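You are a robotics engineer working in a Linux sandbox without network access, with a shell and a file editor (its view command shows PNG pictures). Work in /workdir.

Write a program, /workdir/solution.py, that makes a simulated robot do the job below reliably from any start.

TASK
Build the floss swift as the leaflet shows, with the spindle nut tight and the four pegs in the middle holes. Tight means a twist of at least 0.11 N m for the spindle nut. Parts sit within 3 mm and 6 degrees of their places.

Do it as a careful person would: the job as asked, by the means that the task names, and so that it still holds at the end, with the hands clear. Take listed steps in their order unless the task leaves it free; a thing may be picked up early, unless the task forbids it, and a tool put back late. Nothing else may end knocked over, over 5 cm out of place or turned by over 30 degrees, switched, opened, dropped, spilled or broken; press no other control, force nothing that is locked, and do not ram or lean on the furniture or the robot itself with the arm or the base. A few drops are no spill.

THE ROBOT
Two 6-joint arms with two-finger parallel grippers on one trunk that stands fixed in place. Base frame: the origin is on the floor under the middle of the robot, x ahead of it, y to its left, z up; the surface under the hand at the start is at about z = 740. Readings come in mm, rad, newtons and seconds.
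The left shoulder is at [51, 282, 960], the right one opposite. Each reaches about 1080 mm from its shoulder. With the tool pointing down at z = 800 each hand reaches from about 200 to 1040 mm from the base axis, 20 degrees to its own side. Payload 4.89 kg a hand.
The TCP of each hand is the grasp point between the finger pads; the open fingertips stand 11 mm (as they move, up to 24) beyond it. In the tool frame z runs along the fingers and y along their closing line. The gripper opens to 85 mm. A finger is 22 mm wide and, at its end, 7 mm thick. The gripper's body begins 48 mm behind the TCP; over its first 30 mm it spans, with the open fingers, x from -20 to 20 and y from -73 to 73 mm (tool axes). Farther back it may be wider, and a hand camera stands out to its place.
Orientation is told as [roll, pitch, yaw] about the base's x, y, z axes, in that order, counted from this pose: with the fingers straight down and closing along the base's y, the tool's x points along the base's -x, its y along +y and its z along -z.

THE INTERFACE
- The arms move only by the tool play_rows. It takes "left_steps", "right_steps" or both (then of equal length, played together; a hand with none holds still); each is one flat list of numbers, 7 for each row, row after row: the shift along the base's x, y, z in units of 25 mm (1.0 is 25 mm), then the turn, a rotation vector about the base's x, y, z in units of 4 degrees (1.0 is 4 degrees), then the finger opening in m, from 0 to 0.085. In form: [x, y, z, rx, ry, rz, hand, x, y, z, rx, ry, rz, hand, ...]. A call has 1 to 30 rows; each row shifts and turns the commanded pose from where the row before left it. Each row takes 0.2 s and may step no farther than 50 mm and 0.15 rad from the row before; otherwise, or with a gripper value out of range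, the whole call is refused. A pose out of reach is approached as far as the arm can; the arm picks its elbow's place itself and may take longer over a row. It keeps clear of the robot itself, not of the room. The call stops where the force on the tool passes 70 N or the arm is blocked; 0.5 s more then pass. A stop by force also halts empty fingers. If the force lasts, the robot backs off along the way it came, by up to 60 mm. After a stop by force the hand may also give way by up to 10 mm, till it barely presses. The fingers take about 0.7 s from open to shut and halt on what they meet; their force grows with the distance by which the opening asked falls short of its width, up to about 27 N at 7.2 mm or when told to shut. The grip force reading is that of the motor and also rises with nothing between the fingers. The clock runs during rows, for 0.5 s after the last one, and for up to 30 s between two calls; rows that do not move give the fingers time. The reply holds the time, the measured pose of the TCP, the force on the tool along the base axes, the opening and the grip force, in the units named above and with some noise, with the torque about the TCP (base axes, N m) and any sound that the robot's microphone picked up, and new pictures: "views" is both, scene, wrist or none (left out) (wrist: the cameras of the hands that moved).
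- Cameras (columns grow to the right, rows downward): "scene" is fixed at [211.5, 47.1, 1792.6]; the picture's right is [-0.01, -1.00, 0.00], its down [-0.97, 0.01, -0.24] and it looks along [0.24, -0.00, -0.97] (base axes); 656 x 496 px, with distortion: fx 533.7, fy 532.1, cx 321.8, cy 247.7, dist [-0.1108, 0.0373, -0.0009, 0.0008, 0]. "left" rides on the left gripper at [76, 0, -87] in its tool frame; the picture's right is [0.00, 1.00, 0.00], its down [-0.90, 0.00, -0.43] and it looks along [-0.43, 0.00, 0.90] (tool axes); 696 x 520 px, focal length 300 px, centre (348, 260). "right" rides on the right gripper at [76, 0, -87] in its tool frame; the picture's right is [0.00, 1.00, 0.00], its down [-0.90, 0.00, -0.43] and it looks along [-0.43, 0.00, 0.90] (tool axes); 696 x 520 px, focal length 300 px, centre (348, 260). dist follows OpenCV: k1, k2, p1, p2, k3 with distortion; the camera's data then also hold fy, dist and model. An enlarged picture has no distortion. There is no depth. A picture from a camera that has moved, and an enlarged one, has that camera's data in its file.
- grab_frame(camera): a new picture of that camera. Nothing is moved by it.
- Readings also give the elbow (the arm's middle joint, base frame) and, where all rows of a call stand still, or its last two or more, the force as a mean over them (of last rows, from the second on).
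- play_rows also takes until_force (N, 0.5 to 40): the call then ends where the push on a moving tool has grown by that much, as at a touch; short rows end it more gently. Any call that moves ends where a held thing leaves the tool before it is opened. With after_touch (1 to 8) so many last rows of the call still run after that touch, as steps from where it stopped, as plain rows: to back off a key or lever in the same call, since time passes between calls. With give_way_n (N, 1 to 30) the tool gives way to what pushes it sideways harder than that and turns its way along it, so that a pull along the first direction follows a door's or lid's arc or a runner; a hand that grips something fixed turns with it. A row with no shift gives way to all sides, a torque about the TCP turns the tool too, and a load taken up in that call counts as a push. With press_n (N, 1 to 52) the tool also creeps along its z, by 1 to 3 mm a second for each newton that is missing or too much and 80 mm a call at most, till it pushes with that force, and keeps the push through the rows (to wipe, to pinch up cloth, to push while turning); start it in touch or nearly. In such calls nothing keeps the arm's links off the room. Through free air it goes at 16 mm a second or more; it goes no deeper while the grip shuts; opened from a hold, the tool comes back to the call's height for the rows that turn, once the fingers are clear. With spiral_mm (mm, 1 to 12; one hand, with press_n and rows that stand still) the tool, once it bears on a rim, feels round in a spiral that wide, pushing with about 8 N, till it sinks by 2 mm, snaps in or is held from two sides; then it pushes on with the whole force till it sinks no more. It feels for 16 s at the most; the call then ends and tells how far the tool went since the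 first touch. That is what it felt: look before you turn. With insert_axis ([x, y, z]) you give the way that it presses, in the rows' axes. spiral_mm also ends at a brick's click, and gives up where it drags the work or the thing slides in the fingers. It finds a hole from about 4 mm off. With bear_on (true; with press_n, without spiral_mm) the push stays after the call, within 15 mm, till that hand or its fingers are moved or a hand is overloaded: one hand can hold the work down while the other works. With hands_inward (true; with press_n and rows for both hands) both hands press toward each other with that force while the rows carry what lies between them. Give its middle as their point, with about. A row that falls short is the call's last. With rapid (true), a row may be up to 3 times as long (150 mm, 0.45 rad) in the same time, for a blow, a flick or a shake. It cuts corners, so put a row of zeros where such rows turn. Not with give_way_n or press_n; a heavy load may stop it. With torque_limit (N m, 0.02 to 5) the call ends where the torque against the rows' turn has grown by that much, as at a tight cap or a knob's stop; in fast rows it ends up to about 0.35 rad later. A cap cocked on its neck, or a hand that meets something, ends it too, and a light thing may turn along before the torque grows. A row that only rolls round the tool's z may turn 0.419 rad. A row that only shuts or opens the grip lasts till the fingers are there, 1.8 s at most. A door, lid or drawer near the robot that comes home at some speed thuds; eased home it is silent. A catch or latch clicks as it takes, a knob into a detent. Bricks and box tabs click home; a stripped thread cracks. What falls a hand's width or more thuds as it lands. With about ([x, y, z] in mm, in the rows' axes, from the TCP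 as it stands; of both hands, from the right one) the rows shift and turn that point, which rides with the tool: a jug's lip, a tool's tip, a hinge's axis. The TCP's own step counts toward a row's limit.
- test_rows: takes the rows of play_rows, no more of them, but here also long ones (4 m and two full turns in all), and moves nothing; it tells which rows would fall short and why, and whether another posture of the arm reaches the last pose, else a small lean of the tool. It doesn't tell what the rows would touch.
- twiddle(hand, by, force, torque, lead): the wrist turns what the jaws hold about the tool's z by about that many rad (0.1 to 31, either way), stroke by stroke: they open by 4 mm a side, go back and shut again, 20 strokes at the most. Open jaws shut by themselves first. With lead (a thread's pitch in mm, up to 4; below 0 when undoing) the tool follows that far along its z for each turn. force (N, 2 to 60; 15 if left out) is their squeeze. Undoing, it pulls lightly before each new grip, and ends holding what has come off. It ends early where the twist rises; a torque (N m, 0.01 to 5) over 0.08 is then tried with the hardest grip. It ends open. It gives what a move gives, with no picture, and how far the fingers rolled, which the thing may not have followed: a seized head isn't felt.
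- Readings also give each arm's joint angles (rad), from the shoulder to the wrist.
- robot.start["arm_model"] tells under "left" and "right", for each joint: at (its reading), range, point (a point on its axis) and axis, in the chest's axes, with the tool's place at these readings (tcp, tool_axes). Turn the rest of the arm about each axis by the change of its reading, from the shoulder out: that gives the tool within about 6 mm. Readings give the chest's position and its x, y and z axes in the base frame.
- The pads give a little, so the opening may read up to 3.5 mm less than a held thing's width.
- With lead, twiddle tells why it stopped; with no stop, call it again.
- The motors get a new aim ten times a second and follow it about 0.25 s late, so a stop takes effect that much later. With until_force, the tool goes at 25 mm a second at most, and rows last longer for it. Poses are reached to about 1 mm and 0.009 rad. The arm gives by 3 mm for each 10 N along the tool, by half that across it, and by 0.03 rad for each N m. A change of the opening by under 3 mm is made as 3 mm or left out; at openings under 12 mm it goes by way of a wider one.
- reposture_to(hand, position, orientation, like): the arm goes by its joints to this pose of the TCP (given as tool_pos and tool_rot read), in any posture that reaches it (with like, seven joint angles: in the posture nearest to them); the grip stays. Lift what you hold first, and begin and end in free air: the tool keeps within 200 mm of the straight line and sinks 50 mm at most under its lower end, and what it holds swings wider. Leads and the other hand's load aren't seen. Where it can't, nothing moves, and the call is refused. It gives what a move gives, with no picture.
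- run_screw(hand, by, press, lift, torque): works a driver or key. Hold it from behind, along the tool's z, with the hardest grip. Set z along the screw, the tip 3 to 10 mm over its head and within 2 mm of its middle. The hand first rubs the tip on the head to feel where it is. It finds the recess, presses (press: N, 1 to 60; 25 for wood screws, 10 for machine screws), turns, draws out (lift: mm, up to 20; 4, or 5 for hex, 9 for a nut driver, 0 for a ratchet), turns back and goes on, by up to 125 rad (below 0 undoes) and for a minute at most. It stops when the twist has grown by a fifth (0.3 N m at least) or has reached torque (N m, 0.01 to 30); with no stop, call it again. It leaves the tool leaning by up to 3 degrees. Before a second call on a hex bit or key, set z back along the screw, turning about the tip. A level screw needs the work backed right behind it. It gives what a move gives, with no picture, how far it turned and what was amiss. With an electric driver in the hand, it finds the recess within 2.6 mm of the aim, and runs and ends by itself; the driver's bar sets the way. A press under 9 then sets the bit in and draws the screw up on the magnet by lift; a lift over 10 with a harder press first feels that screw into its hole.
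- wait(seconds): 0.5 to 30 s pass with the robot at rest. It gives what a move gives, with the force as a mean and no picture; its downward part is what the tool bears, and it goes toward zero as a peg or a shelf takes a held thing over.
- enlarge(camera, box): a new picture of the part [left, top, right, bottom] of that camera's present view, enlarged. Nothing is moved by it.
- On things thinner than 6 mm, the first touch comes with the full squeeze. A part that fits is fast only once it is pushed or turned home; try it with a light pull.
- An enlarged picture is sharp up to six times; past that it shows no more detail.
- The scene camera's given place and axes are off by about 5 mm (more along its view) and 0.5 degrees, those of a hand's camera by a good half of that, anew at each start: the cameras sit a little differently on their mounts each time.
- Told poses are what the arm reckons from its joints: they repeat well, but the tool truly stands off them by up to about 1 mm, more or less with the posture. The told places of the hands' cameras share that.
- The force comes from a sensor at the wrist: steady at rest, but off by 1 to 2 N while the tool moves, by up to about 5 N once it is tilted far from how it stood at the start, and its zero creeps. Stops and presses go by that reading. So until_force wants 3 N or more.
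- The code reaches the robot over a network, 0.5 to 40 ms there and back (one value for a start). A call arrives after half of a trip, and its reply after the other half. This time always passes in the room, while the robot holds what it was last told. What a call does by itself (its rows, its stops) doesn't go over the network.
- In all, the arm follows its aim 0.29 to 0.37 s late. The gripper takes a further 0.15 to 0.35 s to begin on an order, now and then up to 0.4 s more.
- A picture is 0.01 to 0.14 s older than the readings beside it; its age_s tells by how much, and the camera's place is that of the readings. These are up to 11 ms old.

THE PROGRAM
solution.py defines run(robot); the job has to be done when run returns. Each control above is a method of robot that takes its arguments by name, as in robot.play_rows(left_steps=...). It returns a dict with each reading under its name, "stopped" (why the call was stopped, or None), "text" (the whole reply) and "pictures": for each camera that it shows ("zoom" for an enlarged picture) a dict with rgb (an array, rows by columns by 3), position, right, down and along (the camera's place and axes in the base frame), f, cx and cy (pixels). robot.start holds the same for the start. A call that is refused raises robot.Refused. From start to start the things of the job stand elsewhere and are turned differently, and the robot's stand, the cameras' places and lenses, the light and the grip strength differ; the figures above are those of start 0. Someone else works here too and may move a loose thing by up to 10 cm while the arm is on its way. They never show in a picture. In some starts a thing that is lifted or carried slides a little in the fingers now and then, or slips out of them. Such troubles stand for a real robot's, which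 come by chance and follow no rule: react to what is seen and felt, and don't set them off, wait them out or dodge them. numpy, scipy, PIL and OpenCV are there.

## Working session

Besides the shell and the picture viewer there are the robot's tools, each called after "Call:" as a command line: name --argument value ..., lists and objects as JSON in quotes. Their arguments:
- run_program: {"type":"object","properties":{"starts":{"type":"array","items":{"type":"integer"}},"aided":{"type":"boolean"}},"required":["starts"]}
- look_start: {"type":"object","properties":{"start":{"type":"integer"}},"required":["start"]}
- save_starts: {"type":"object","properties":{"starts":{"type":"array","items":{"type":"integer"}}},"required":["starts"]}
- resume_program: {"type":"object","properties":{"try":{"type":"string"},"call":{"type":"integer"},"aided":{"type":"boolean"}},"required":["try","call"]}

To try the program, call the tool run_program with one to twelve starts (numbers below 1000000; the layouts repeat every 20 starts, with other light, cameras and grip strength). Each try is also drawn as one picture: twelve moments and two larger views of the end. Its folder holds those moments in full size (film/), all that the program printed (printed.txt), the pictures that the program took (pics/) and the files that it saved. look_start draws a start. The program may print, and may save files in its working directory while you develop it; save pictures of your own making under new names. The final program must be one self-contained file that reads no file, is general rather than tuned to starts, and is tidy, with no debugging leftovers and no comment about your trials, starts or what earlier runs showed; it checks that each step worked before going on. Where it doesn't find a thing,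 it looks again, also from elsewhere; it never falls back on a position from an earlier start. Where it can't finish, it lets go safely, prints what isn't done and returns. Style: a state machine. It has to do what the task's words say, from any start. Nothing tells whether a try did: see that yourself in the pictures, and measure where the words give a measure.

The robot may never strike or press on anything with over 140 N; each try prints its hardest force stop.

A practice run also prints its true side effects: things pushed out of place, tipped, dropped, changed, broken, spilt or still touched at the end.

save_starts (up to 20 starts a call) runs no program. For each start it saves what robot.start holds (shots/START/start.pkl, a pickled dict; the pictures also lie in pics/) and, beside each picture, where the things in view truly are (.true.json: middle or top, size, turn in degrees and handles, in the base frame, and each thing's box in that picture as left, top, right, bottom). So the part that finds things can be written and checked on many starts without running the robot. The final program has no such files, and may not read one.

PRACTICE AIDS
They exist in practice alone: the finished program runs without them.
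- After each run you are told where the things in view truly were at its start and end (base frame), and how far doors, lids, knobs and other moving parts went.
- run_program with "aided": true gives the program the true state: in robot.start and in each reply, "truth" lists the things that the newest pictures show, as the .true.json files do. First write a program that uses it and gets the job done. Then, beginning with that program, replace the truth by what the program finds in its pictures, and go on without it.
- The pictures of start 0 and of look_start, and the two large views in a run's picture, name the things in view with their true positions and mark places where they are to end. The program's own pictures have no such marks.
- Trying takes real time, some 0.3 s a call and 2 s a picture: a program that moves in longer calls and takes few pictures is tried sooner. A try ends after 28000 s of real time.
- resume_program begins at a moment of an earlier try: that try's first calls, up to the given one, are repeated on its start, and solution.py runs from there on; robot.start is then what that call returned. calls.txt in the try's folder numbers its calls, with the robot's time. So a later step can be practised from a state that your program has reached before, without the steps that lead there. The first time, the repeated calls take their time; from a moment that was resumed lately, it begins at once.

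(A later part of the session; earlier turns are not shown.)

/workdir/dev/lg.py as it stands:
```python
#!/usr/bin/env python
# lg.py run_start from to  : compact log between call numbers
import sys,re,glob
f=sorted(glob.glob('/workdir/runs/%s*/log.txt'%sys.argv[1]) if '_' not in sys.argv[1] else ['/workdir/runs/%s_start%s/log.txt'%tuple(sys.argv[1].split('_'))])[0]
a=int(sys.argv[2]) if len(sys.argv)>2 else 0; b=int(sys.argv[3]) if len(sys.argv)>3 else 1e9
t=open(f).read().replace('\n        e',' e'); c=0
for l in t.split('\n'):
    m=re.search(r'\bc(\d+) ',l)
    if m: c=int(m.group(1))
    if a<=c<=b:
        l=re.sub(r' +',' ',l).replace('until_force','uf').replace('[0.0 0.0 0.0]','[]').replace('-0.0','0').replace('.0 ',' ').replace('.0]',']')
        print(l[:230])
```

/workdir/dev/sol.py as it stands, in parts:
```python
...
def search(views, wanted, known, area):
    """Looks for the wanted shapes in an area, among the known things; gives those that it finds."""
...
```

```bash
cd /workdir; for s in 19 18; do echo == $s; grep -E "^[A-Z]|sight" runs/036_start$s/log.txt | sed -E 's/ +/ /g; s/ wall [0-9]+//' | awk '/first peg/{f=1} f' | sed -E 's/ sight r ([-0-9.]+) t ([-0-9.]+) depth ([-0-9.]+) dip ([-0-9.]+)/\1,\2,\3,\4/; s/ \(.*\)//; s/ t[0-9]+$//' | paste -sd' ' | cut -c1-3800; done
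```

```text
== 19
SURVEY c264 CHOOSE c268 APPROACH c269 PICK c275 ALIGN c279 INSERT_PEG c289 -0.17,-0.20,-3.9,-0.1 -0.29,-0.13,3.6,0.0 -0.23,-0.07,5.9,-0.1 -0.19,-0.12,9.8,-0.2 -0.07,-0.25,13.9,-0.2 RELEASE c305 CHOOSE c308 APPROACH c308 PICK c314 ALIGN c318 INSERT_PEG c324 -0.13,-0.38,-4.5,0.0 0.21,0.11,3.3,0.2 0.20,-0.06,6.0,0.3 0.15,0.05,9.8,0.2 0.11,0.05,14.0,0.1 RELEASE c343 CHOOSE c346 APPROACH c346 PICK c352 ALIGN c356 INSERT_PEG c370 0.68,0.11,-3.8,0.0 -0.31,-0.57,1.9,0.7 -0.29,-0.60,1.9,2.8 SETBACK the arm is not where it was expected RECOVER c389 SURVEY c391 CHOOSE c395 ALIGN c396 INSERT_PEG c410 0.33,0.08,-4.1,-0.1 0.05,-0.15,2.7,0.0 -0.01,-0.15,5.9,-0.1 0.08,-0.10,10.2,-0.1 0.04,-0.22,13.4,-0.3 RELEASE c428 CHOOSE c431 APPROACH c431 PICK c437 ALIGN c441 INSERT_PEG c447 0.33,-0.29,-4.1,-0.3 -0.07,0.29,3.4,-0.3 -0.01,0.34,5.2,-0.3 -0.02,0.28,10.4,-0.2 -0.10,0.36,13.6,-0.2 RELEASE c467 CHOOSE c470 APPROACH c470 SHOVE c472 SETBACK the peg had to be moved to make room for the fingers RECOVER c479 SURVEY c482 CHOOSE c486 APPROACH c487 SHOVE c489 SETBACK the peg had to be moved to make room for the fingers RECOVER c496 SURVEY c499 CHOOSE c503 APPROACH c504 SHOVE c506 SETBACK the peg had to be moved to make room for the fingers RECOVER c513 SURVEY c516 CHOOSE c520 APPROACH c521 SHOVE c523 SETBACK the peg had to be moved to make room for the fingers RECOVER c530 SURVEY c533 CHOOSE c537 APPROACH c538 PICK c548 ALIGN c552 SET_DOWN c552 SETBACK the peg sat badly in the fingers and was put down RECOVER c557 SURVEY c558 CHOOSE c562 APPROACH c563 PICK c569 ALIGN c573 INSERT_PEG c588 -0.77,0.01,-4.0,0.1 0.37,0.35,3.1,0.3 0.35,0.39,6.0,0.4 0.30,0.34,9.8,0.3 0.22,0.37,13.5,0.2 RELEASE c610 CHOOSE c613 SURVEY c613 SETBACK the part is nowhere to be seen RECOVER c633 SURVEY c634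 SETBACK the part is nowhere to be seen RECOVER c654 SURVEY c655 SETBACK the part is nowhere to be seen RECOVER c675 SURVEY c676 SETBACK the part is nowhere to be seen RECOVER c696 SURVEY c697 SETBACK the part is nowhere to be seen RECOVER c717 SURVEY c718 SETBACK the part is nowhere to be seen RECOVER c738 SURVEY c739 SETBACK the part is nowhere to be seen RECOVER c759 SURVEY c760 SETBACK the part is nowhere to be seen RECOVER c780 SURVEY c781 SETBACK the part is nowhere to be seen RECOVER c801 SURVEY c802 SETBACK the part is nowhere to be seen GIVE_UP c822 END
== 18
SURVEY c285 CHOOSE c289 APPROACH c290 PICK c296 ALIGN c300 INSERT_PEG c314 -0.30,0.44,-5.1,0.2 -0.02,0.08,3.6,0.1 -0.02,0.06,6.0,-0.0 0.03,0.22,9.9,0.2 0.05,0.27,13.7,0.1 RELEASE c329 CHOOSE c332 APPROACH c332 PICK c338 ALIGN c342 INSERT_PEG c349 -0.20,-0.35,-3.3,-0.1 -0.06,0.17,2.9,-0.2 -0.07,0.19,6.2,-0.1 -0.03,0.21,9.9,-0.2 0.02,0.25,13.8,-0.4 RELEASE c371 CHOOSE c374 APPROACH c374 PICK c380 ALIGN c384 INSERT_PEG c391 0.13,-0.11,-4.3,0.1 -0.05,-0.33,3.2,0.0 -0.03,-0.13,5.4,-0.1 0.10,-0.35,10.7,0.2 0.09,-0.23,13.2,0.1 RELEASE c405 CHOOSE c408 APPROACH c408 PICK c414 ALIGN c418 INSERT_PEG c424 0.14,-0.33,-4.5,0.2 -0.23,0.13,2.1,1.6 SETBACK the arm is not where it was expected RECOVER c433 SURVEY c435 CHOOSE c439 ALIGN c440 INSERT_PEG c448 -0.21,2.02,-10.8,6.5 -0.13,2.25,-8.6,6.4 -0.14,2.36,-8.3,6.2 -0.30,2.14,-9.7,6.4 -0.16,2.37,-8.7,6.2 -0.21,2.30,-8.9,6.2 -0.23,2.31,-8.8,6.0 -0.24,2.31,-8.8,6.0 -0.22,2.42,-7.9,6.4 -0.26,2.41,-8.8,6.0 -0.24,2.44,-8.7,6.0 -0.25,2.45,-8.7,6.0 -0.21,2.61,-7.7,6.4 -0.23,2.54,-9.0,6.2 -0.18,2.63,-8.7,6.3 -0.27,2.51,-9.1,6.3 -0.27,2.55,-9.1,6.3 -0.23,2.61,-8.2,6.3 -0.23,2.76,-8.8,6.2 -0.28,2.66,-9.2,6.2 -0.22,2.79,-8.1,6.2 -0.27,2.81,-9.0,6.1 -0.24,2.88,-8.2,6.1 -0.19,3.03,-8.8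,6.0 -0.22,3.12,-8.6,6.1 -0.27,3.09,-8.7,6.1 -0.32,3.03,-8.9,6.0 -0.31,3.12,-8.0,6.1 -0.32,3.23,-9.1,6.1 -0.23,3.45,-7.6,5.8 SETBACK the peg does not go into its hole RECOVER c537 SURVEY c539 CHOOSE c543 ALIGN c544 INSERT_PEG c554 -0.23,0.01,-4.9,0.1 -0.00,0.12,3.9,-0.1 -0.05,0.15,6.3,-0.1 -0.18,0.15,10.3,0.0 -0.19,0.15,13.5,0.1 RELEASE c568 CHOOSE c571 APPROACH c572 SHOVE c574 SETBACK the peg had to be moved to make room for the fingers RECOVER c581 SURVEY c584 CHOOSE c588 APPROACH c589 SHOVE c591 SETBACK the peg had to be moved to make room for the fingers RECOVER c598 SURVEY c601 CHOOSE c605 APPROACH c606 SHOVE c608 SETBACK the peg had to be moved to make room for the fingers RECOVER c615 SURVEY c618 CHOOSE c622 APPROACH c623 SHOVE c625 SETBACK the peg had to be moved to make room for the fingers RECOVER c632 SURVEY c635 CHOOSE c639 APPROACH c640 SHOVE c642 SETBACK the peg had to be moved to make room for the fingers RECOVER c649 SURVEY c652 CHOOSE c656 APPROACH c657 SHOVE c659 SETBACK the peg had to be moved to make room for the fingers RECOVER c667 SURVEY c670 CHOOSE c674 APPROACH c675 SHOVE c677 SETBACK the peg had to be moved to make room for the fingers RECOVER c685 SURVEY c688 CHOOSE c692 APPROACH c693 SHOVE c695 SETBACK the peg had to be moved to make room for the fingers RECOVER c703 SURVEY c706 CHOOSE c710 APPROACH c711 SHOVE c713 SETBACK the peg had to be moved to make room for the fingers RECOVER c720 SURVEY c723 CHOOSE c727 APPROACH c728 PICK c734 ALIGN c738 SET_DOWN c738 SETBACK the peg sat badly in the fingers and was put down GIVE_UP c743 END
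```

```bash
cd /workdir; dev/lg.py 036_19 368 396 | cut -c1-220; echo; dev/lg.py 036_18 422 448 | cut -c1-220
```

```text
 c368 t469.4 r n2 [401 148.9 902.4] [0.2 0.6 -0.5] F [-0.2 -0.7 -0.6] Tz 01 o 18.8 g 26.7 e [-0.4 0 0] [-0.1 0 0]
 c369 t470.5 r n2 [401.8 149.3 902.2] [0.2 0.6 -0.5] F [0.1 -0.5 0.3] Tz 0.01 o 18.8 g 26.1 e [0.1 0.3 -0.2] [-0.1 0 0]
 c370 t471.5 r n2 [401.5 149.3 902.2] [0.2 0.6 -0.5] F [-0.6 0.2 0.2] Tz 01 o 18.8 g 27.1 e [0.1 0.6 -0.4] [-0.1 0 0]
INSERT_PEG (third peg) c370 t472 wall 741
 m78 peg v [371] merit 0.80 seen 87 [401.9 149.3 861.2] tilt [-0.1 0] up yaw -0.5 d [0 0 0] err [-0.1 -0.7 -0.8] 0.09s
 m79 arm v [371, 372] merit 0.94 seen 325 [401.3 50.5 810.1] tilt [-0.1 -0.4] up yaw 89.5 d [0.1 -0.3 0.1] err [0.3 -0.5 0.1] 0.06s
 sight r 0.68 t 0.11 depth -3.8 dip 0.0
 c373 t472.7 r n2 [401.7 148.1 902] [0.2 0.6 -0.5] F [-0.6 -0.3 0.2] Tz 0.01 o 18.8 g 26.8 e [0.2 0 -0.6] [-0.1 0 0]
 c374 t473.8 r n2 [401.6 148.3 903.1] [0.2 0.6 -0.5] F [-0.7 -0.5 0.4] Tz 02 o 18.8 g 27.4 e [0.1 -0.2 0.3] [-0.1 0 0]
 c375 t474.8 r n2 [401.4 149.1 902.1] [0.2 0.6 -0.5] F [-0.2 -0.8 0.6] Tz 0.00 o 18.8 g 26.7 e [-0.1 0.4 -0.1] [-0.1 0 0]
 c376 t475.8 r n2 [401.3 147.9 902.4] [0.2 0.6 -0.5] F [0.2 -0.3 0.1] Tz 01 o 18.8 g 26.7 e [-0.3 -0.5 0.1] [-0.1 0 0]
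 c377 t476.9 r n2 [401 149 902] [0.2 0.6 -0.5] F [0.6 -0.1 -0.3] Tz 02 o 18.8 g 26.8 e [-0.8 0.2 -0.2] [-0.1 0 0]
 c378 t477.9 r n2 [402.4 148.5 902.3] [0.2 0.6 -0.5] F [-0.2 -0.6 0.1] Tz 03 o 18.8 g 27.2 e [0.3 -0.1 0] [-0.1 0 0]
 c379 t478.9 r n2 [401.1 149 902.3] [0.2 0.6 -0.5] F [-0.9 -0.9 0] Tz 0.00 o 18.8 g 26.6 e [-0.6 0.4 0.1] [-0.1 0 0]
 c380 t480 r n2 [402.2 148.2 901.9] [0.2 0.6 -0.5] F [-0.5 0.2 0.3] Tz 0.00 o 18.8 g 26.8 e [0.2 -0.2 -0.3] [-0.1 0 0]
 c381 t481.8 r n6 [402 148.4 895.7] [0.3 0.6 -0.5] F [0.1 -1 0.7] Tz 01 o 18.8 g 26.7 e [0 0 0.7] [0 0 0]
 m80 peg v [382] merit 0.80 seen 82 [402.3 148.5 854.9] tilt [0.1 -0.1] up yaw -0.5 d [-0.1 0 0.2] err [0.3 -0.5 -0.1] 0.09s
 m81 arm v [382, 383] merit 0.94 seen 313 [401 50.8 810.2] tilt [-0.6 -0.4] up yaw 89.5 d [-0.1 -0.1 0.3] err [0 -0.2 0.2] 0.06s
 sight r -0.31 t -0.57 depth 1.9 dip 0.7
 c384 t483 r n2 [402 148.4 893.7] [0.3 0.6 -0.5] F [0 -0.3 0.7] Tz 01 o 18.8 g 26.7 e [0 0 0.2] [0 0 0]
 m82 peg v [385] merit 0.80 seen 82 [402.4 148.5 852.8] tilt [0.1 0] up yaw -0.5 d [0.1 0 -0.1] err [0.4 -0.5 -0.2] 0.08s
 m83 arm v [385, 386] merit 0.94 seen 307 [401.1 50.7 810.4] tilt [-1.9 -0.3] up yaw 89.5 d [-0.1 -0.2 0.5] err [0.1 -0.3 0.4] 0.06s
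 sight r -0.29 t -0.60 depth 1.9 dip 2.8
 c387 t485.1 r n6 [401.6 148.1 900] [0.2 0.6 -0.5] F [-0.2 -0.7 0.6] Tz 01 o 18.8 g 27 heard: thud e [-0.4 -0.3 -0.6] [-0.1 0 0]
 m84 peg v [388] merit 0.80 seen 82 [401.8 148 859.2] tilt [-0.3 0.3] up yaw -0.5 d [-0.2 -0.1 0.1] err [-0.2 0 -0.8] 0.08s
 m85 arm v [388, 389] merit 0.30 seen 324 [398.5 49.6 809.9] tilt [0.7 0] up yaw 88.3 d [-2.7 -1.3 -0.1] err [-4.5 -0.4 -0.1] 0.06s
SETBACK the arm is not where it was expected
RECOVER (third peg) c389 t485 wall 771
 c391 t488.1 r n6 [401.7 148.4 974.9] [0.2 0.6 -0.5] F [-1 -0.6 0.4] Tz 01 o 18.8 g 26.5 heard: thud e [-0.3 0 -0.4] [-0.1 0 0]
SURVEY (third peg) c391 t488 wall 779
 c392 t492.6 r n19 [360.1 -169.9 1020.2] [-0.1 -0.2 0] F [0.2 -0.2 -0.1] Tz 01 o 18.8 g 26.9 e [-0.8 -0.3 0.2] [-0.1 -0.2 0]
 c393 t494.4 l n6 [360.3 270.5 1019.8] [0.1 -0.1 0.1] F [-0.8 -0.5 -0.5] Tz 0.01 o 84.7 g 0.1 e [-0.6 0.1 -0.2] [0.1 -0.1 0.1]
 m86 arm v [394, 395] merit 0.94 seen 526 [403.9 50.4 809.7] tilt [0 -0.2] up yaw 86.4 d [2.7 -0.5 -0.2] err [-0.1 0.4 -0.3] 0.50s
 m87 feet v [394, 395] merit 0.80 seen 385 [403.8 50.1 757.9] tilt [0 0] up yaw 88.4 d [-0.1 -0.3 0.1] err [0.8 0.1 -0.1] 0.41s
 m88 peg v [394, 395] merit 0.10 seen 172 [302.7 55 844.1] tilt [-0.1 1.2] up yaw 176.4 d [-3.2 -1.2 1.2] err [-137.3 90 86.1] 0.07s
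 m89 peg v [394, 395] merit 0.22 seen 179 [503.4 43.4 852.2] tilt [0.8 1] up yaw 176.4 d [2 -0.6 8.4] err [63.4 78.4 94.2] 0.08s
 m90 peg v [394, 395] merit 0.23 seen 128 [405.8 146 848.5] tilt [0.6 -2.8] up yaw 86.5 d [-3.9 -1.9 5.2] err [-34.2 181 90.5] 0.06s
 m91 peg v [394, 395] merit 0.24 seen 132 [397.7 -44.7 848.5] tilt [-1 -0.2] up yaw 86.4 d [0.2 3 5.1] err [-42.3 -9.7 90.5] 0.06s
 search v [394, 395] 3 0.5s peg[426 -145 790]0 peg[440 -36 758]88
CHOOSE (first peg) c395 t494 wall 789
 c396 t498 l n6 [315.8 480 1039.5] [0 -0.2 0.1] F [-0.8 -1.4 -0.4] Tz 0.01 o 84.7 g 0.1 e [-0.1 -0.4 -0.5] [0 -0.2 0.1]
ALIGN (first peg) c396 t498 wall 793
 choice ('cost 1.5 room 5.0', '[305.9 55.8 884.1]', 'yaw 86 pitch 0 open 31') 0.01s

 c424 t538.3 r n5 [446.8 51.9 903.1] [1 0 -1.1] F [0.3 -0.8 0.4] Tz 0.01 o 18.9 g 38.7 e [-0.3 -0.3 0.1] [0.2 -0.1 -0.1]
INSERT_PEG (fourth peg) c424 t538 wall 844
 m100 peg v [425] merit 0.82 seen 83 [446.9 52.2 861.9] tilt [0.2 -0.1] up yaw -1.6 d [-0.2 0 0.2] err [0.9 0.2 -1.1] 0.09s
 m101 arm v [425, 426] merit 0.93 seen 318 [450 150.3 809.8] tilt [-0.1 0] up yaw 88.4 d [0.1 0.1 -0.1] err [0 0.3 -0.2] 0.07s
 sight r 0.14 t -0.33 depth -4.5 dip 0.2
 c427 t539.6 r n2 [447.3 52.2 902.9] [1 0 -1.1] F [-0.3 -0.5 0.4] Tz 0.01 o 18.9 g 38.3 e [-0.1 -0.1 -0.1] [0.2 -0.1 -0.1]
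 c428 t541.4 r n6 [447.4 52.3 895.1] [0.9 0 -1] F [0.1 -1.9 0.6] Tz 0.02 o 18.9 g 38.7 e [0 0 0] [0.1 -0.1 0]
 m102 peg v [429] merit 0.81 seen 83 [447.6 52.5 853.8] tilt [0.1 -0.1] up yaw -1.5 d [0 0 -0.1] err [0.6 -0.5 -1.2] 0.09s
 m103 arm v [429, 430] merit 0.94 seen 303 [449.9 150.4 809.9] tilt [0.9 0] up yaw 88.6 d [0.1 0.1 0] err [-0.1 0.4 -0.1] 0.07s
 sight r -0.23 t 0.13 depth 2.1 dip 1.6
 c431 t543.3 r n5 [447.2 52.4 901.7] [1 0 -1.1] F [0.6 -1.5 -0.7] Tz 0.00 o 18.9 g 38.9 e [-0.2 0.1 0.3] [0.1 -0.1 -0.1]
 m104 peg v [432] merit 0.82 seen 84 [446.4 52.5 860.3] tilt [-0.1 1.9] up yaw -1.6 d [-1 -0.1 -0.1] err [0.4 0.5 -0.7] 0.09s
 m105 arm v [432, 433] merit 0.33 seen 315 [449.3 149.1 810.5] tilt [-2.4 -0.8] up yaw 88.1 d [-0.6 -1.1 0.6] err [5.3 0.1 0.5] 0.07s
SETBACK the arm is not where it was expected
RECOVER (fourth peg) c433 t543 wall 861
 c435 t546.4 r n6 [447.2 52.3 976.1] [1 0 -1.1] F [0.1 -0.9 -0.5] Tz 01 o 18.9 g 37.7 heard: thud e [-0.2 0 0.1] [0.1 -0.1 -0.1]
SURVEY (fourth peg) c435 t546 wall 873
 c436 t548.8 r n9 [409.6 -70.4 1020.1] [0.1 -0.1 -0.1] F [0.5 -0.8 -0.5] Tz 0.00 o 18.9 g 39.2 e [0.2 -0.2 0.1] [0.1 -0.1 -0.1]
 c437 t550.7 l n6 [408.4 369.5 1019.3] [-0.2 0 0.5] F [-0.7 0.9 0.4] Tz 0.04 o 85.1 g 0.1 e [-1 -0.3 -0.7] [-0.2 0 0.5]
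 m106 arm v [438, 439] merit 0.93 seen 492 [443.3 153.1 809.9] tilt [0 0.2] up yaw 124.6 d [-6.6 2.8 0] err [-0.7 0.1 -0.1] 0.51s
 m107 feet v [438, 439] merit 0.85 seen 479 [443.3 153 758] tilt [-0.1 0.1] up yaw 88.8 d [0 -0.1 0.1] err [-0.7 0 0] 0.45s
 m108 peg v [438, 439] merit 0.38 seen 127 [364.3 99.4 849.2] tilt [-1 -0.1] up yaw -145.4 d [1.8 2.2 6.2] err [-3.7 -9.6 -1.8] 0.06s
 m109 peg v [438, 439] merit 0.17 seen 155 [521.9 209.9 851.8] tilt [0.3 -0.5] up yaw -145.4 d [-1.9 1.5 7.7] err [153.9 100.9 0.8] 0.08s
 m110 peg v [438, 439] merit 0.20 seen 116 [386.5 232.6 849.1] tilt [-1.1 1.4] up yaw 124.6 d [-1.2 -1 5.5] err [60.5 26.6 91.1] 0.06s
 m111 peg v [438, 439] merit 0.19 seen 172 [500.9 74.1 845.4] tilt [-0.4 -2.3] up yaw 124.6 d [1.8 1.8 2] err [132.9 -34.9 -5.6] 0.08s
 search v [438, 439] 3 1.1s peg[326 207 759]91 peg[369 355 756]90 peg[369 118 843]14
CHOOSE (first peg) c439 t551 wall 882
 c440 t555 l n6 [363.6 579.7 1039.3] [-0.3 0 0.5] F [-0.5 0 0.2] Tz 0.03 o 85.1 g 0.1 e [-0.8 -0.1 -0.7] [-0.3 0 0.5]
ALIGN (first peg) c440 t555 wall 885
 choice ('cost 4.6 room 5.0', '[362.3 97.7 884.6]', 'yaw -84 pitch -1 open 31') 0.03s
 c443 t558.4 r n13 [364 81.9 910.4] [1.1 -1.8 -84.9] F [0.3 -1 0] Tz 0.02 o 18.9 g 38.5 e [0.3 0.2 0.1] [0.1 0 0]
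 m112 peg v [444] merit 0.83 seen 84 [364.2 81.2 869.5] tilt [-0.7 0.1] up yaw -85.4 d [-0.1 -0.2 0.5] err [0.2 -0.8 -0.5] 0.09s
 m113 arm v [444, 445] merit 0.80 seen 262 [443.8 153.1 809.7] tilt [0.2 -0.4] dn yaw -145.4 d [0.5 0.2 -0.3] err [-0.2 0.1 -0.3] 0.11s
 choice ('cost 3.8 room 5.0', '[362.6 97.5 883.7]', 'yaw -84 pitch -1 open 31') 0.02s
 c448 t560.3 r n5 [362.6 97.7 901.8] [1.3 -1.2 -84.9] F [0.6 -1.6 0.7] Tz 0.02 o 18.9 g 38.5 e [0 0.2 0.4] [-0.2 -0.1 0]
INSERT_PEG (first peg) c448 t560 wall 894
 m114 peg v [449] merit 0.80 seen 84 [362.9 97.4 860.8] tilt [-0.2 0] up yaw -85.4 d [0 0 -0.1] err [-0.1 -0.6 -1.2] 0.09s
 m115 arm v [449, 450] merit 0.85 seen 253 [443.7 153.3 810.6] tilt [2.5 -4] dn yaw -146.4 d [-0.1 0.1 0.9] err [-0.3 -0.7 -0.4] 0.05s
 sight r -0.21 t 2.02 depth -10.8 dip 6.5
```

```bash
cd /workdir; cat dev/x_scan.py; for r in 025 026 027 028 029 030; do echo == $r; grep -v "^   c\|^        e\|^      m\|choice" runs/${r}_start5/log.txt | head -60 | cut -c1-150; done
```

```text
STEPS[-4:] = [Step(s.name, PEG, t.base, t.seat) for s, t in zip(STEPS[-4:], STEPS[-1:] + STEPS[-4:-1])]
PEG_STEPS = STEPS[-4:]
def _rel(b, views):
    hand = b.hand; arm = b.built[b.step.base]
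    ax = hand.tool[:3, :3]
    pf = refine(views[:1], PEG, hand.held.at, (3, 1, 3, 1, 5, 1), Solids(), 1.0, axes=ax)
    down = unit(np.cross(Z, b.entry() - arm.place))
    af = match(views, ARM, [nudged(arm.at, turn=t * DEGREE * down) for t in (0, 2, 4, -2)], 2.0, (1, 1, 1, 1, 3, 2), b.obstacles(arm) + hand.held.solids)
    hole = carry(af.at @ inverse(arm.at), b.entry())
    return carry(pf.at, -39.5 * Z) - hole, b.entry()[2] - hole[2], af.merit
def _go(b):
    hand = b.hand
    step = b.step
    rng = np.random.default_rng(1)
    offs = [(r, 0) for r in (0, .3, .6, .9, 1.2, -.3, -.6, -.9)] + [(0.2, t) for t in (.4, .8, 1.2, -.4, -.8, -1.2)] + list(rng.normal(0, .35, (14, 2)))
    for dr, dt in offs:
        was = b.built[step.base].at
        b.refit_arm(step.base, [hand.look()], 40)
        jump = np.degrees(turn_between(was, b.built[step.base].at))[2]
        b.align()
        goal, hole = b.choice.tool, b.entry()
        out = unit((hole - b.foot.place) * (1, 1, 0)); tan = np.cross(Z, out)
        over = nudged(raised(goal, b.depth + 3), dr * out + dt * tan)
        hand.steady(over, hole + 3 * Z)
        res = []
        for enter in (3.0, 5.5):
            hand.play(hand.path(hand.aim, raised(hand.aim, goal[2, 3] + b.depth - enter - hand.tool[2, 3]), 1.6))
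            tip = carry(hand.tool @ inverse(raised(goal, b.depth)), hole) - hole
            rel, d, m = _rel(b, [hand.look(hole + ring(40.0, 0)[:, :3]), hand.look()])
            res.append('(%.2f %.2f %.1f) v(%.2f %.2f %.1f) dip %.1f%s|' % (tip @ out, tip @ tan, -tip[2], rel @ out, rel @ tan, -rel[2], d, ' BAD' if m < .6 else ''))
            if d > 1.0: break
        hand.play(hand.path(hand.aim, raised(hand.aim, enter + 2), 1.5))
        rel, d, m = _rel(b, [hand.look(hole + ring(40.0, 0)[:, :3]), hand.look()])
        _log('R jump %.1f' % jump, *res, 'out %.1f' % d)
        hand.play(hand.path(hand.aim, raised(hand.aim, 12), 2.0))
== 025
ALIGN (fourth peg) c357 t0 wall 1
Traceback (most recent call last):
  File "solution.py", line 1706, in run
    try: _go(_load(robot))
         ~~~^^^^^^^^^^^^^^
  File "solution.py", line 1728, in _go
    print('test', dr, dt, enter, 'dip %.1f' % d, 'merit %.2f' % fit.merit, _f(fit.at[:3, 3] - part.place), 'lean %.1f' % np.degrees(lean(fit.at)), 'di
                                                                                                                                                      
  File "solution.py", line 1453, in dip
    tipped = self.fit(arm, views, starts, 2.0, (0.3, 0.3, 0.3, 1, 3, 2))
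  File "solution.py", line 1097, in fit
    raise Setback(f'the {thing.shape.name} is not where it was expected')
<run_path>.Setback: the arm is not where it was expected

== 026
ALIGN (fourth peg) c357 t0 wall 1
Traceback (most recent call last):
  File "solution.py", line 1706, in run
    try: _go(_load(robot))
         ~~~^^^^^^^^^^^^^^
  File "solution.py", line 1726, in _go
    d = b.dip(hole)
  File "solution.py", line 1453, in dip
    tipped = self.fit(arm, views, starts, 2.0, (0.3, 0.3, 0.3, 1, 3, 2))
  File "solution.py", line 1097, in fit
    raise Setback(f'the {thing.shape.name} is not where it was expected')
<run_path>.Setback: the arm is not where it was expected

== 027
ALIGN (first peg) c284 t0 wall 1
INSERT_PEG (first peg) c290 t434 wall 10
RELEASE (first peg) c321 t471 wall 68
Traceback (most recent call last):
  File "solution.py", line 1706, in run
    try: _go(_load(robot))
         ~~~^^^^^^^^^^^^^^
  File "solution.py", line 1732, in _go
    state = state()
  File "solution.py", line 1661, in g
    try: return f(self)
                ~^^^^^^
  File "solution.py", line 1477, in release
    raise Setback(f'the {step.name} is not seated')
<run_path>.Setback: the first peg is not seated

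== 028
CHOOSE (fourth peg) c347 t0 wall 1
APPROACH (fourth peg) c347 t0 wall 1
END t556 wall 128
== 029
ALIGN (first peg) c284 t0 wall 1
RELEASE (first peg) c320 t470 wall 68
CHOOSE (second peg) c323 t473 wall 70
APPROACH (second peg) c323 t473 wall 70
PICK (second peg) c329 t477 wall 75
ALIGN (second peg) c333 t484 wall 81
END t528 wall 156
== 030
ALIGN (first peg) c285 t0 wall 1
R jump -0.5 (-0.11 -0.42 2.6) v(-0.07 0.14 2.9) dip -0.3| (-0.13 -0.32 5.4) v(-0.05 0.12 5.7) dip -0.2| out 0.1
ALIGN (first peg) c302 t439 wall 23
R jump -0.4 (0.38 -0.38 2.6) v(0.32 0.08 2.5) dip 0.4| (0.08 -0.20 6.0) v(0.23 0.14 6.1) dip 0.1| out -0.2
ALIGN (first peg) c323 t454 wall 48
R jump -0.4 (0.46 0.11 3.4) v(0.52 -0.09 2.1) dip 1.4| out -0.0
ALIGN (first peg) c344 t470 wall 72
R jump -0.2 (0.86 0.19 3.5) v(0.43 -0.01 2.2) dip 1.2| out -0.3
ALIGN (first peg) c360 t481 wall 91
R jump 0.1 (0.81 -0.02 3.2) v(0.91 -0.07 1.5) dip 1.6| out -0.1
ALIGN (first peg) c375 t490 wall 109
R jump -0.1 (-0.24 -0.23 3.0) v(-0.14 0.20 3.1) dip -0.2| (-0.24 -0.23 5.0) v(-0.12 0.19 5.2) dip -0.3| out -0.1
ALIGN (first peg) c393 t502 wall 129
R jump -0.4 (-0.29 0.01 3.1) v(-0.55 -0.16 2.0) dip 1.1| out -0.1
ALIGN (first peg) c410 t514 wall 146
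R jump -0.1 (-0.76 0.19 3.1) v(-0.67 0.19 1.8) dip 1.3| out 0.2
ALIGN (first peg) c425 t524 wall 163
R jump -0.1 (-0.00 0.70 2.8) v(-0.05 0.24 2.9) dip -0.3| (0.24 0.55 6.1) v(0.00 0.19 6.0) dip -0.0| out -0.3
ALIGN (first peg) c445 t538 wall 181
R jump -0.0 (-0.07 0.77 3.4) v(0.18 0.61 3.5) dip -0.0| (0.02 0.79 5.2) v(0.18 0.67 5.1) dip -0.3| out -0.3
ALIGN (first peg) c465 t551 wall 201
R jump 0.0 (-0.17 0.98 3.5) v(-0.09 0.67 3.7) dip -0.0| (0.19 1.03 5.5) v(-0.03 0.77 5.2) dip 0.0| out -0.2
ALIGN (first peg) c485 t565 wall 220
R jump 0.3 (0.26 -0.22 3.3) v(0.08 0.17 3.4) dip -0.2| (0.23 -0.13 5.7) v(0.11 0.14 5.8) dip 0.0| out -0.1
ALIGN (first peg) c505 t578 wall 240
R jump -0.1 (0.09 -0.75 3.6) v(0.11 0.23 3.5) dip -0.3| (0.33 -0.90 5.6) v(0.13 0.17 5.9) dip -0.4| out -0.4
ALIGN (first peg) c528 t595 wall 262
R jump -0.6 (0.51 -1.20 3.2) v(0.03 -1.55 0.8) dip 2.3| out -0.2
ALIGN (first peg) c552 t615 wall 289
R jump 0.2 (0.27 -0.18 3.0) v(0.35 0.10 2.3) dip 0.6| (0.17 -0.21 5.4) v(0.25 0.20 4.9) dip 0.4| out -0.1
ALIGN (first peg) c570 t627 wall 311
R jump -0.3 (0.26 -0.38 3.4) v(0.00 0.10 3.2) dip -0.0| (0.11 -0.21 5.5) v(0.03 0.08 5.6) dip -0.0| out 0.1
ALIGN (first peg) c595 t646 wall 334
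R jump -0.4 (0.13 0.09 3.2) v(0.21 0.21 3.2) dip -0.0| (0.45 0.07 5.3) v(0.22 0.22 5.6) dip -0.1| out 0.0
ALIGN (first peg) c613 t657 wall 351
R jump -0.2 (-0.36 0.27 3.7) v(-0.30 0.25 2.3) dip 1.4| out -0.1
ALIGN (first peg) c634 t674 wall 373
R jump -0.1 (0.25 0.41 3.5) v(0.22 0.43 3.4) dip -0.0| (0.16 0.39 5.5) v(0.23 0.26 5.6) dip -0.1| out -0.2
ALIGN (first peg) c653 t686 wall 395
R jump -0.0 (0.22 0.02 3.2) v(0.35 0.12 2.4) dip 0.8| (0.32 0.04 5.2) v(0.29 0.17 4.9) dip 0.4| out 0.2
ALIGN (first peg) c674 t701 wall 419
R jump -0.1 (0.03 -0.06 2.9) v(0.08 0.18 3.0) dip -0.2| (0.12 -0.03 5.6) v(0.08 0.18 5.7) dip -0.0| out -0.1
ALIGN (first peg) c691 t711 wall 434
R jump -0.1 (-0.10 -0.15 3.3) v(-0.20 0.21 3.4) dip -0.3| (-0.30 -0.20 5.6) v(-0.18 0.16 5.7) dip -0.1| out -0.1
ALIGN (first peg) c711 t724 wall 450
R jump -0.0 (-0.23 0.05 2.2) v(-0.38 0.00 2.3) dip -0.1| (0.28 0.09 5.7) v(-0.31 0.05 2.3) dip 3.5| out -0.1
ALIGN (first peg) c730 t737 wall 475
R jump -0.2 (0.00 -0.20 3.2) v(0.08 0.17 3.2) dip -0.1| (-0.10 -0.23 5.4) v(0.13 0.13 5.4) dip -0.0| out 0.1
ALIGN (first peg) c753 t754 wall 498
R jump -0.4 (0.15 -0.15 3.4) v(-0.02 0.20 3.1) dip 0.2| (0.15 -0.15 5.4) v(0.04 0.24 5.4) dip 0.1| out 0.2
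ALIGN (first peg) c772 t767 wall 516
R jump -0.3 (0.14 0.19 3.5) v(0.22 0.20 3.4) dip -0.1| (0.08 0.22 5.6) v(0.24 0.09 5.6) dip -0.0| out -0.2
ALIGN (first peg) c792 t780 wall 538
R jump -0.0 (-0.57 -0.59 3.0) v(-0.78 -0.86 1.0) dip 2.0| out 0.3
ALIGN (first peg) c810 t793 wall 556
R jump 0.0 (-0.04 0.10 3.3) v(-0.01 0.24 3.3) dip -0.0| (-0.20 -0.05 5.4) v(0.07 0.16 5.6) dip -0.0| out -0.1
END t808 wall 574
```

```bash
cd /workdir; python - <<'EOF'
import glob,re
rows=[]
for f in sorted(glob.glob('runs/03[146]_start*/log.txt')):
    prev=None; step=None
    for l in open(f):
        if l.startswith('INSERT_PEG'): step=l.split('(')[1].split()[0]; prev=None
        m=re.search(r'sight r (\S+) t (\S+) depth (\S+) dip (\S+)',l)
        if m:
            v=list(map(float,m.groups()))
            if prev and prev[2]<-1 and v[2]>0: rows.append((v[0],v[1],v[2],v[3],step,f[5:16]))
            prev=v
rows.sort()
print(len(rows))
for r in rows[:26]+rows[-16:]: print(r)
import numpy as np
print(np.std([r[0] for r in rows]), [r for r in rows[26:-16] if r[3]>0.5 or r[2]<2.5])
EOF
```

```text
109
(-0.5, -0.43, 1.9, 1.2, 'third', '036_start3/')
(-0.45, 0.06, 1.9, 1.6, 'first', '036_start12')
(-0.41, -0.01, 2.4, 1.0, 'third', '036_start3/')
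(-0.41, 0.17, 1.4, 2.4, 'second', '031_start11')
(-0.36, 0.4, 2.3, 1.7, 'fourth', '031_start10')
(-0.35, 0.03, 2.1, 1.6, 'fourth', '034_start15')
(-0.34, 0.02, 1.8, 1.9, 'third', '034_start14')
(-0.33, -0.22, 1.7, 1.7, 'second', '031_start13')
(-0.31, -0.57, 1.9, 0.7, 'third', '036_start19')
(-0.31, -0.17, 2.2, 1.4, 'third', '031_start10')
(-0.3, 0.12, 2.3, 1.0, 'fourth', '034_start12')
(-0.29, -0.13, 3.6, 0.0, 'first', '036_start19')
(-0.28, -0.12, 1.6, 2.0, 'first', '034_start16')
(-0.28, 0.02, 1.8, 2.1, 'first', '034_start16')
(-0.25, -0.43, 2.1, 2.1, 'third', '036_start0/')
(-0.25, -0.19, 2.3, 0.8, 'second', '034_start18')
(-0.23, 0.13, 2.1, 1.6, 'fourth', '036_start18')
(-0.22, 0.12, 3.4, 0.1, 'first', '031_start4/')
(-0.22, 0.17, 3.3, 0.0, 'fourth', '031_start8/')
(-0.21, -0.26, 2.2, 1.2, 'third', '036_start0/')
(-0.21, -0.23, 3.1, 0.1, 'third', '036_start0/')
(-0.2, 0.28, 3.3, 0.0, 'fourth', '034_start15')
(-0.19, -0.23, 2.8, -0.0, 'first', '034_start17')
(-0.19, -0.06, 3.0, 0.0, 'third', '034_start18')
(-0.18, -0.27, 3.5, -0.1, 'third', '031_start8/')
(-0.16, -0.27, 3.7, -0.0, 'first', '034_start16')
(0.2, -0.63, 3.6, -0.1, 'first', '031_start6/')
(0.21, -0.46, 3.4, 0.1, 'third', '031_start7/')
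(0.21, 0.11, 3.3, 0.2, 'second', '036_start19')
(0.23, -0.33, 3.6, 0.0, 'third', '034_start12')
(0.24, 0.29, 3.9, 0.3, 'fourth', '034_start14')
(0.25, 0.31, 3.2, -0.1, 'first', '031_start11')
(0.26, 0.1, 3.2, 0.3, 'fourth', '034_start18')
(0.27, -0.45, 3.2, 0.2, 'third', '031_start6/')
(0.27, -0.42, 3.5, 0.2, 'first', '036_start3/')
(0.27, 0.05, 4.2, -0.1, 'second', '036_start14')
(0.28, 0.17, 3.3, -0.1, 'second', '031_start7/')
(0.28, 0.43, 3.0, 0.4, 'fourth', '031_start10')
(0.29, 0.07, 2.1, 0.7, 'first', '034_start14')
(0.29, 0.09, 3.3, 0.1, 'second', '036_start5/')
(0.37, 0.35, 3.1, 0.3, 'third', '036_start19')
(0.39, -0.02, 2.4, 0.2, 'third', '034_start17')
0.19475705095466384 [(0.02, 0.28, 2.4, 0.2, 'fourth', '031_start13')]
```

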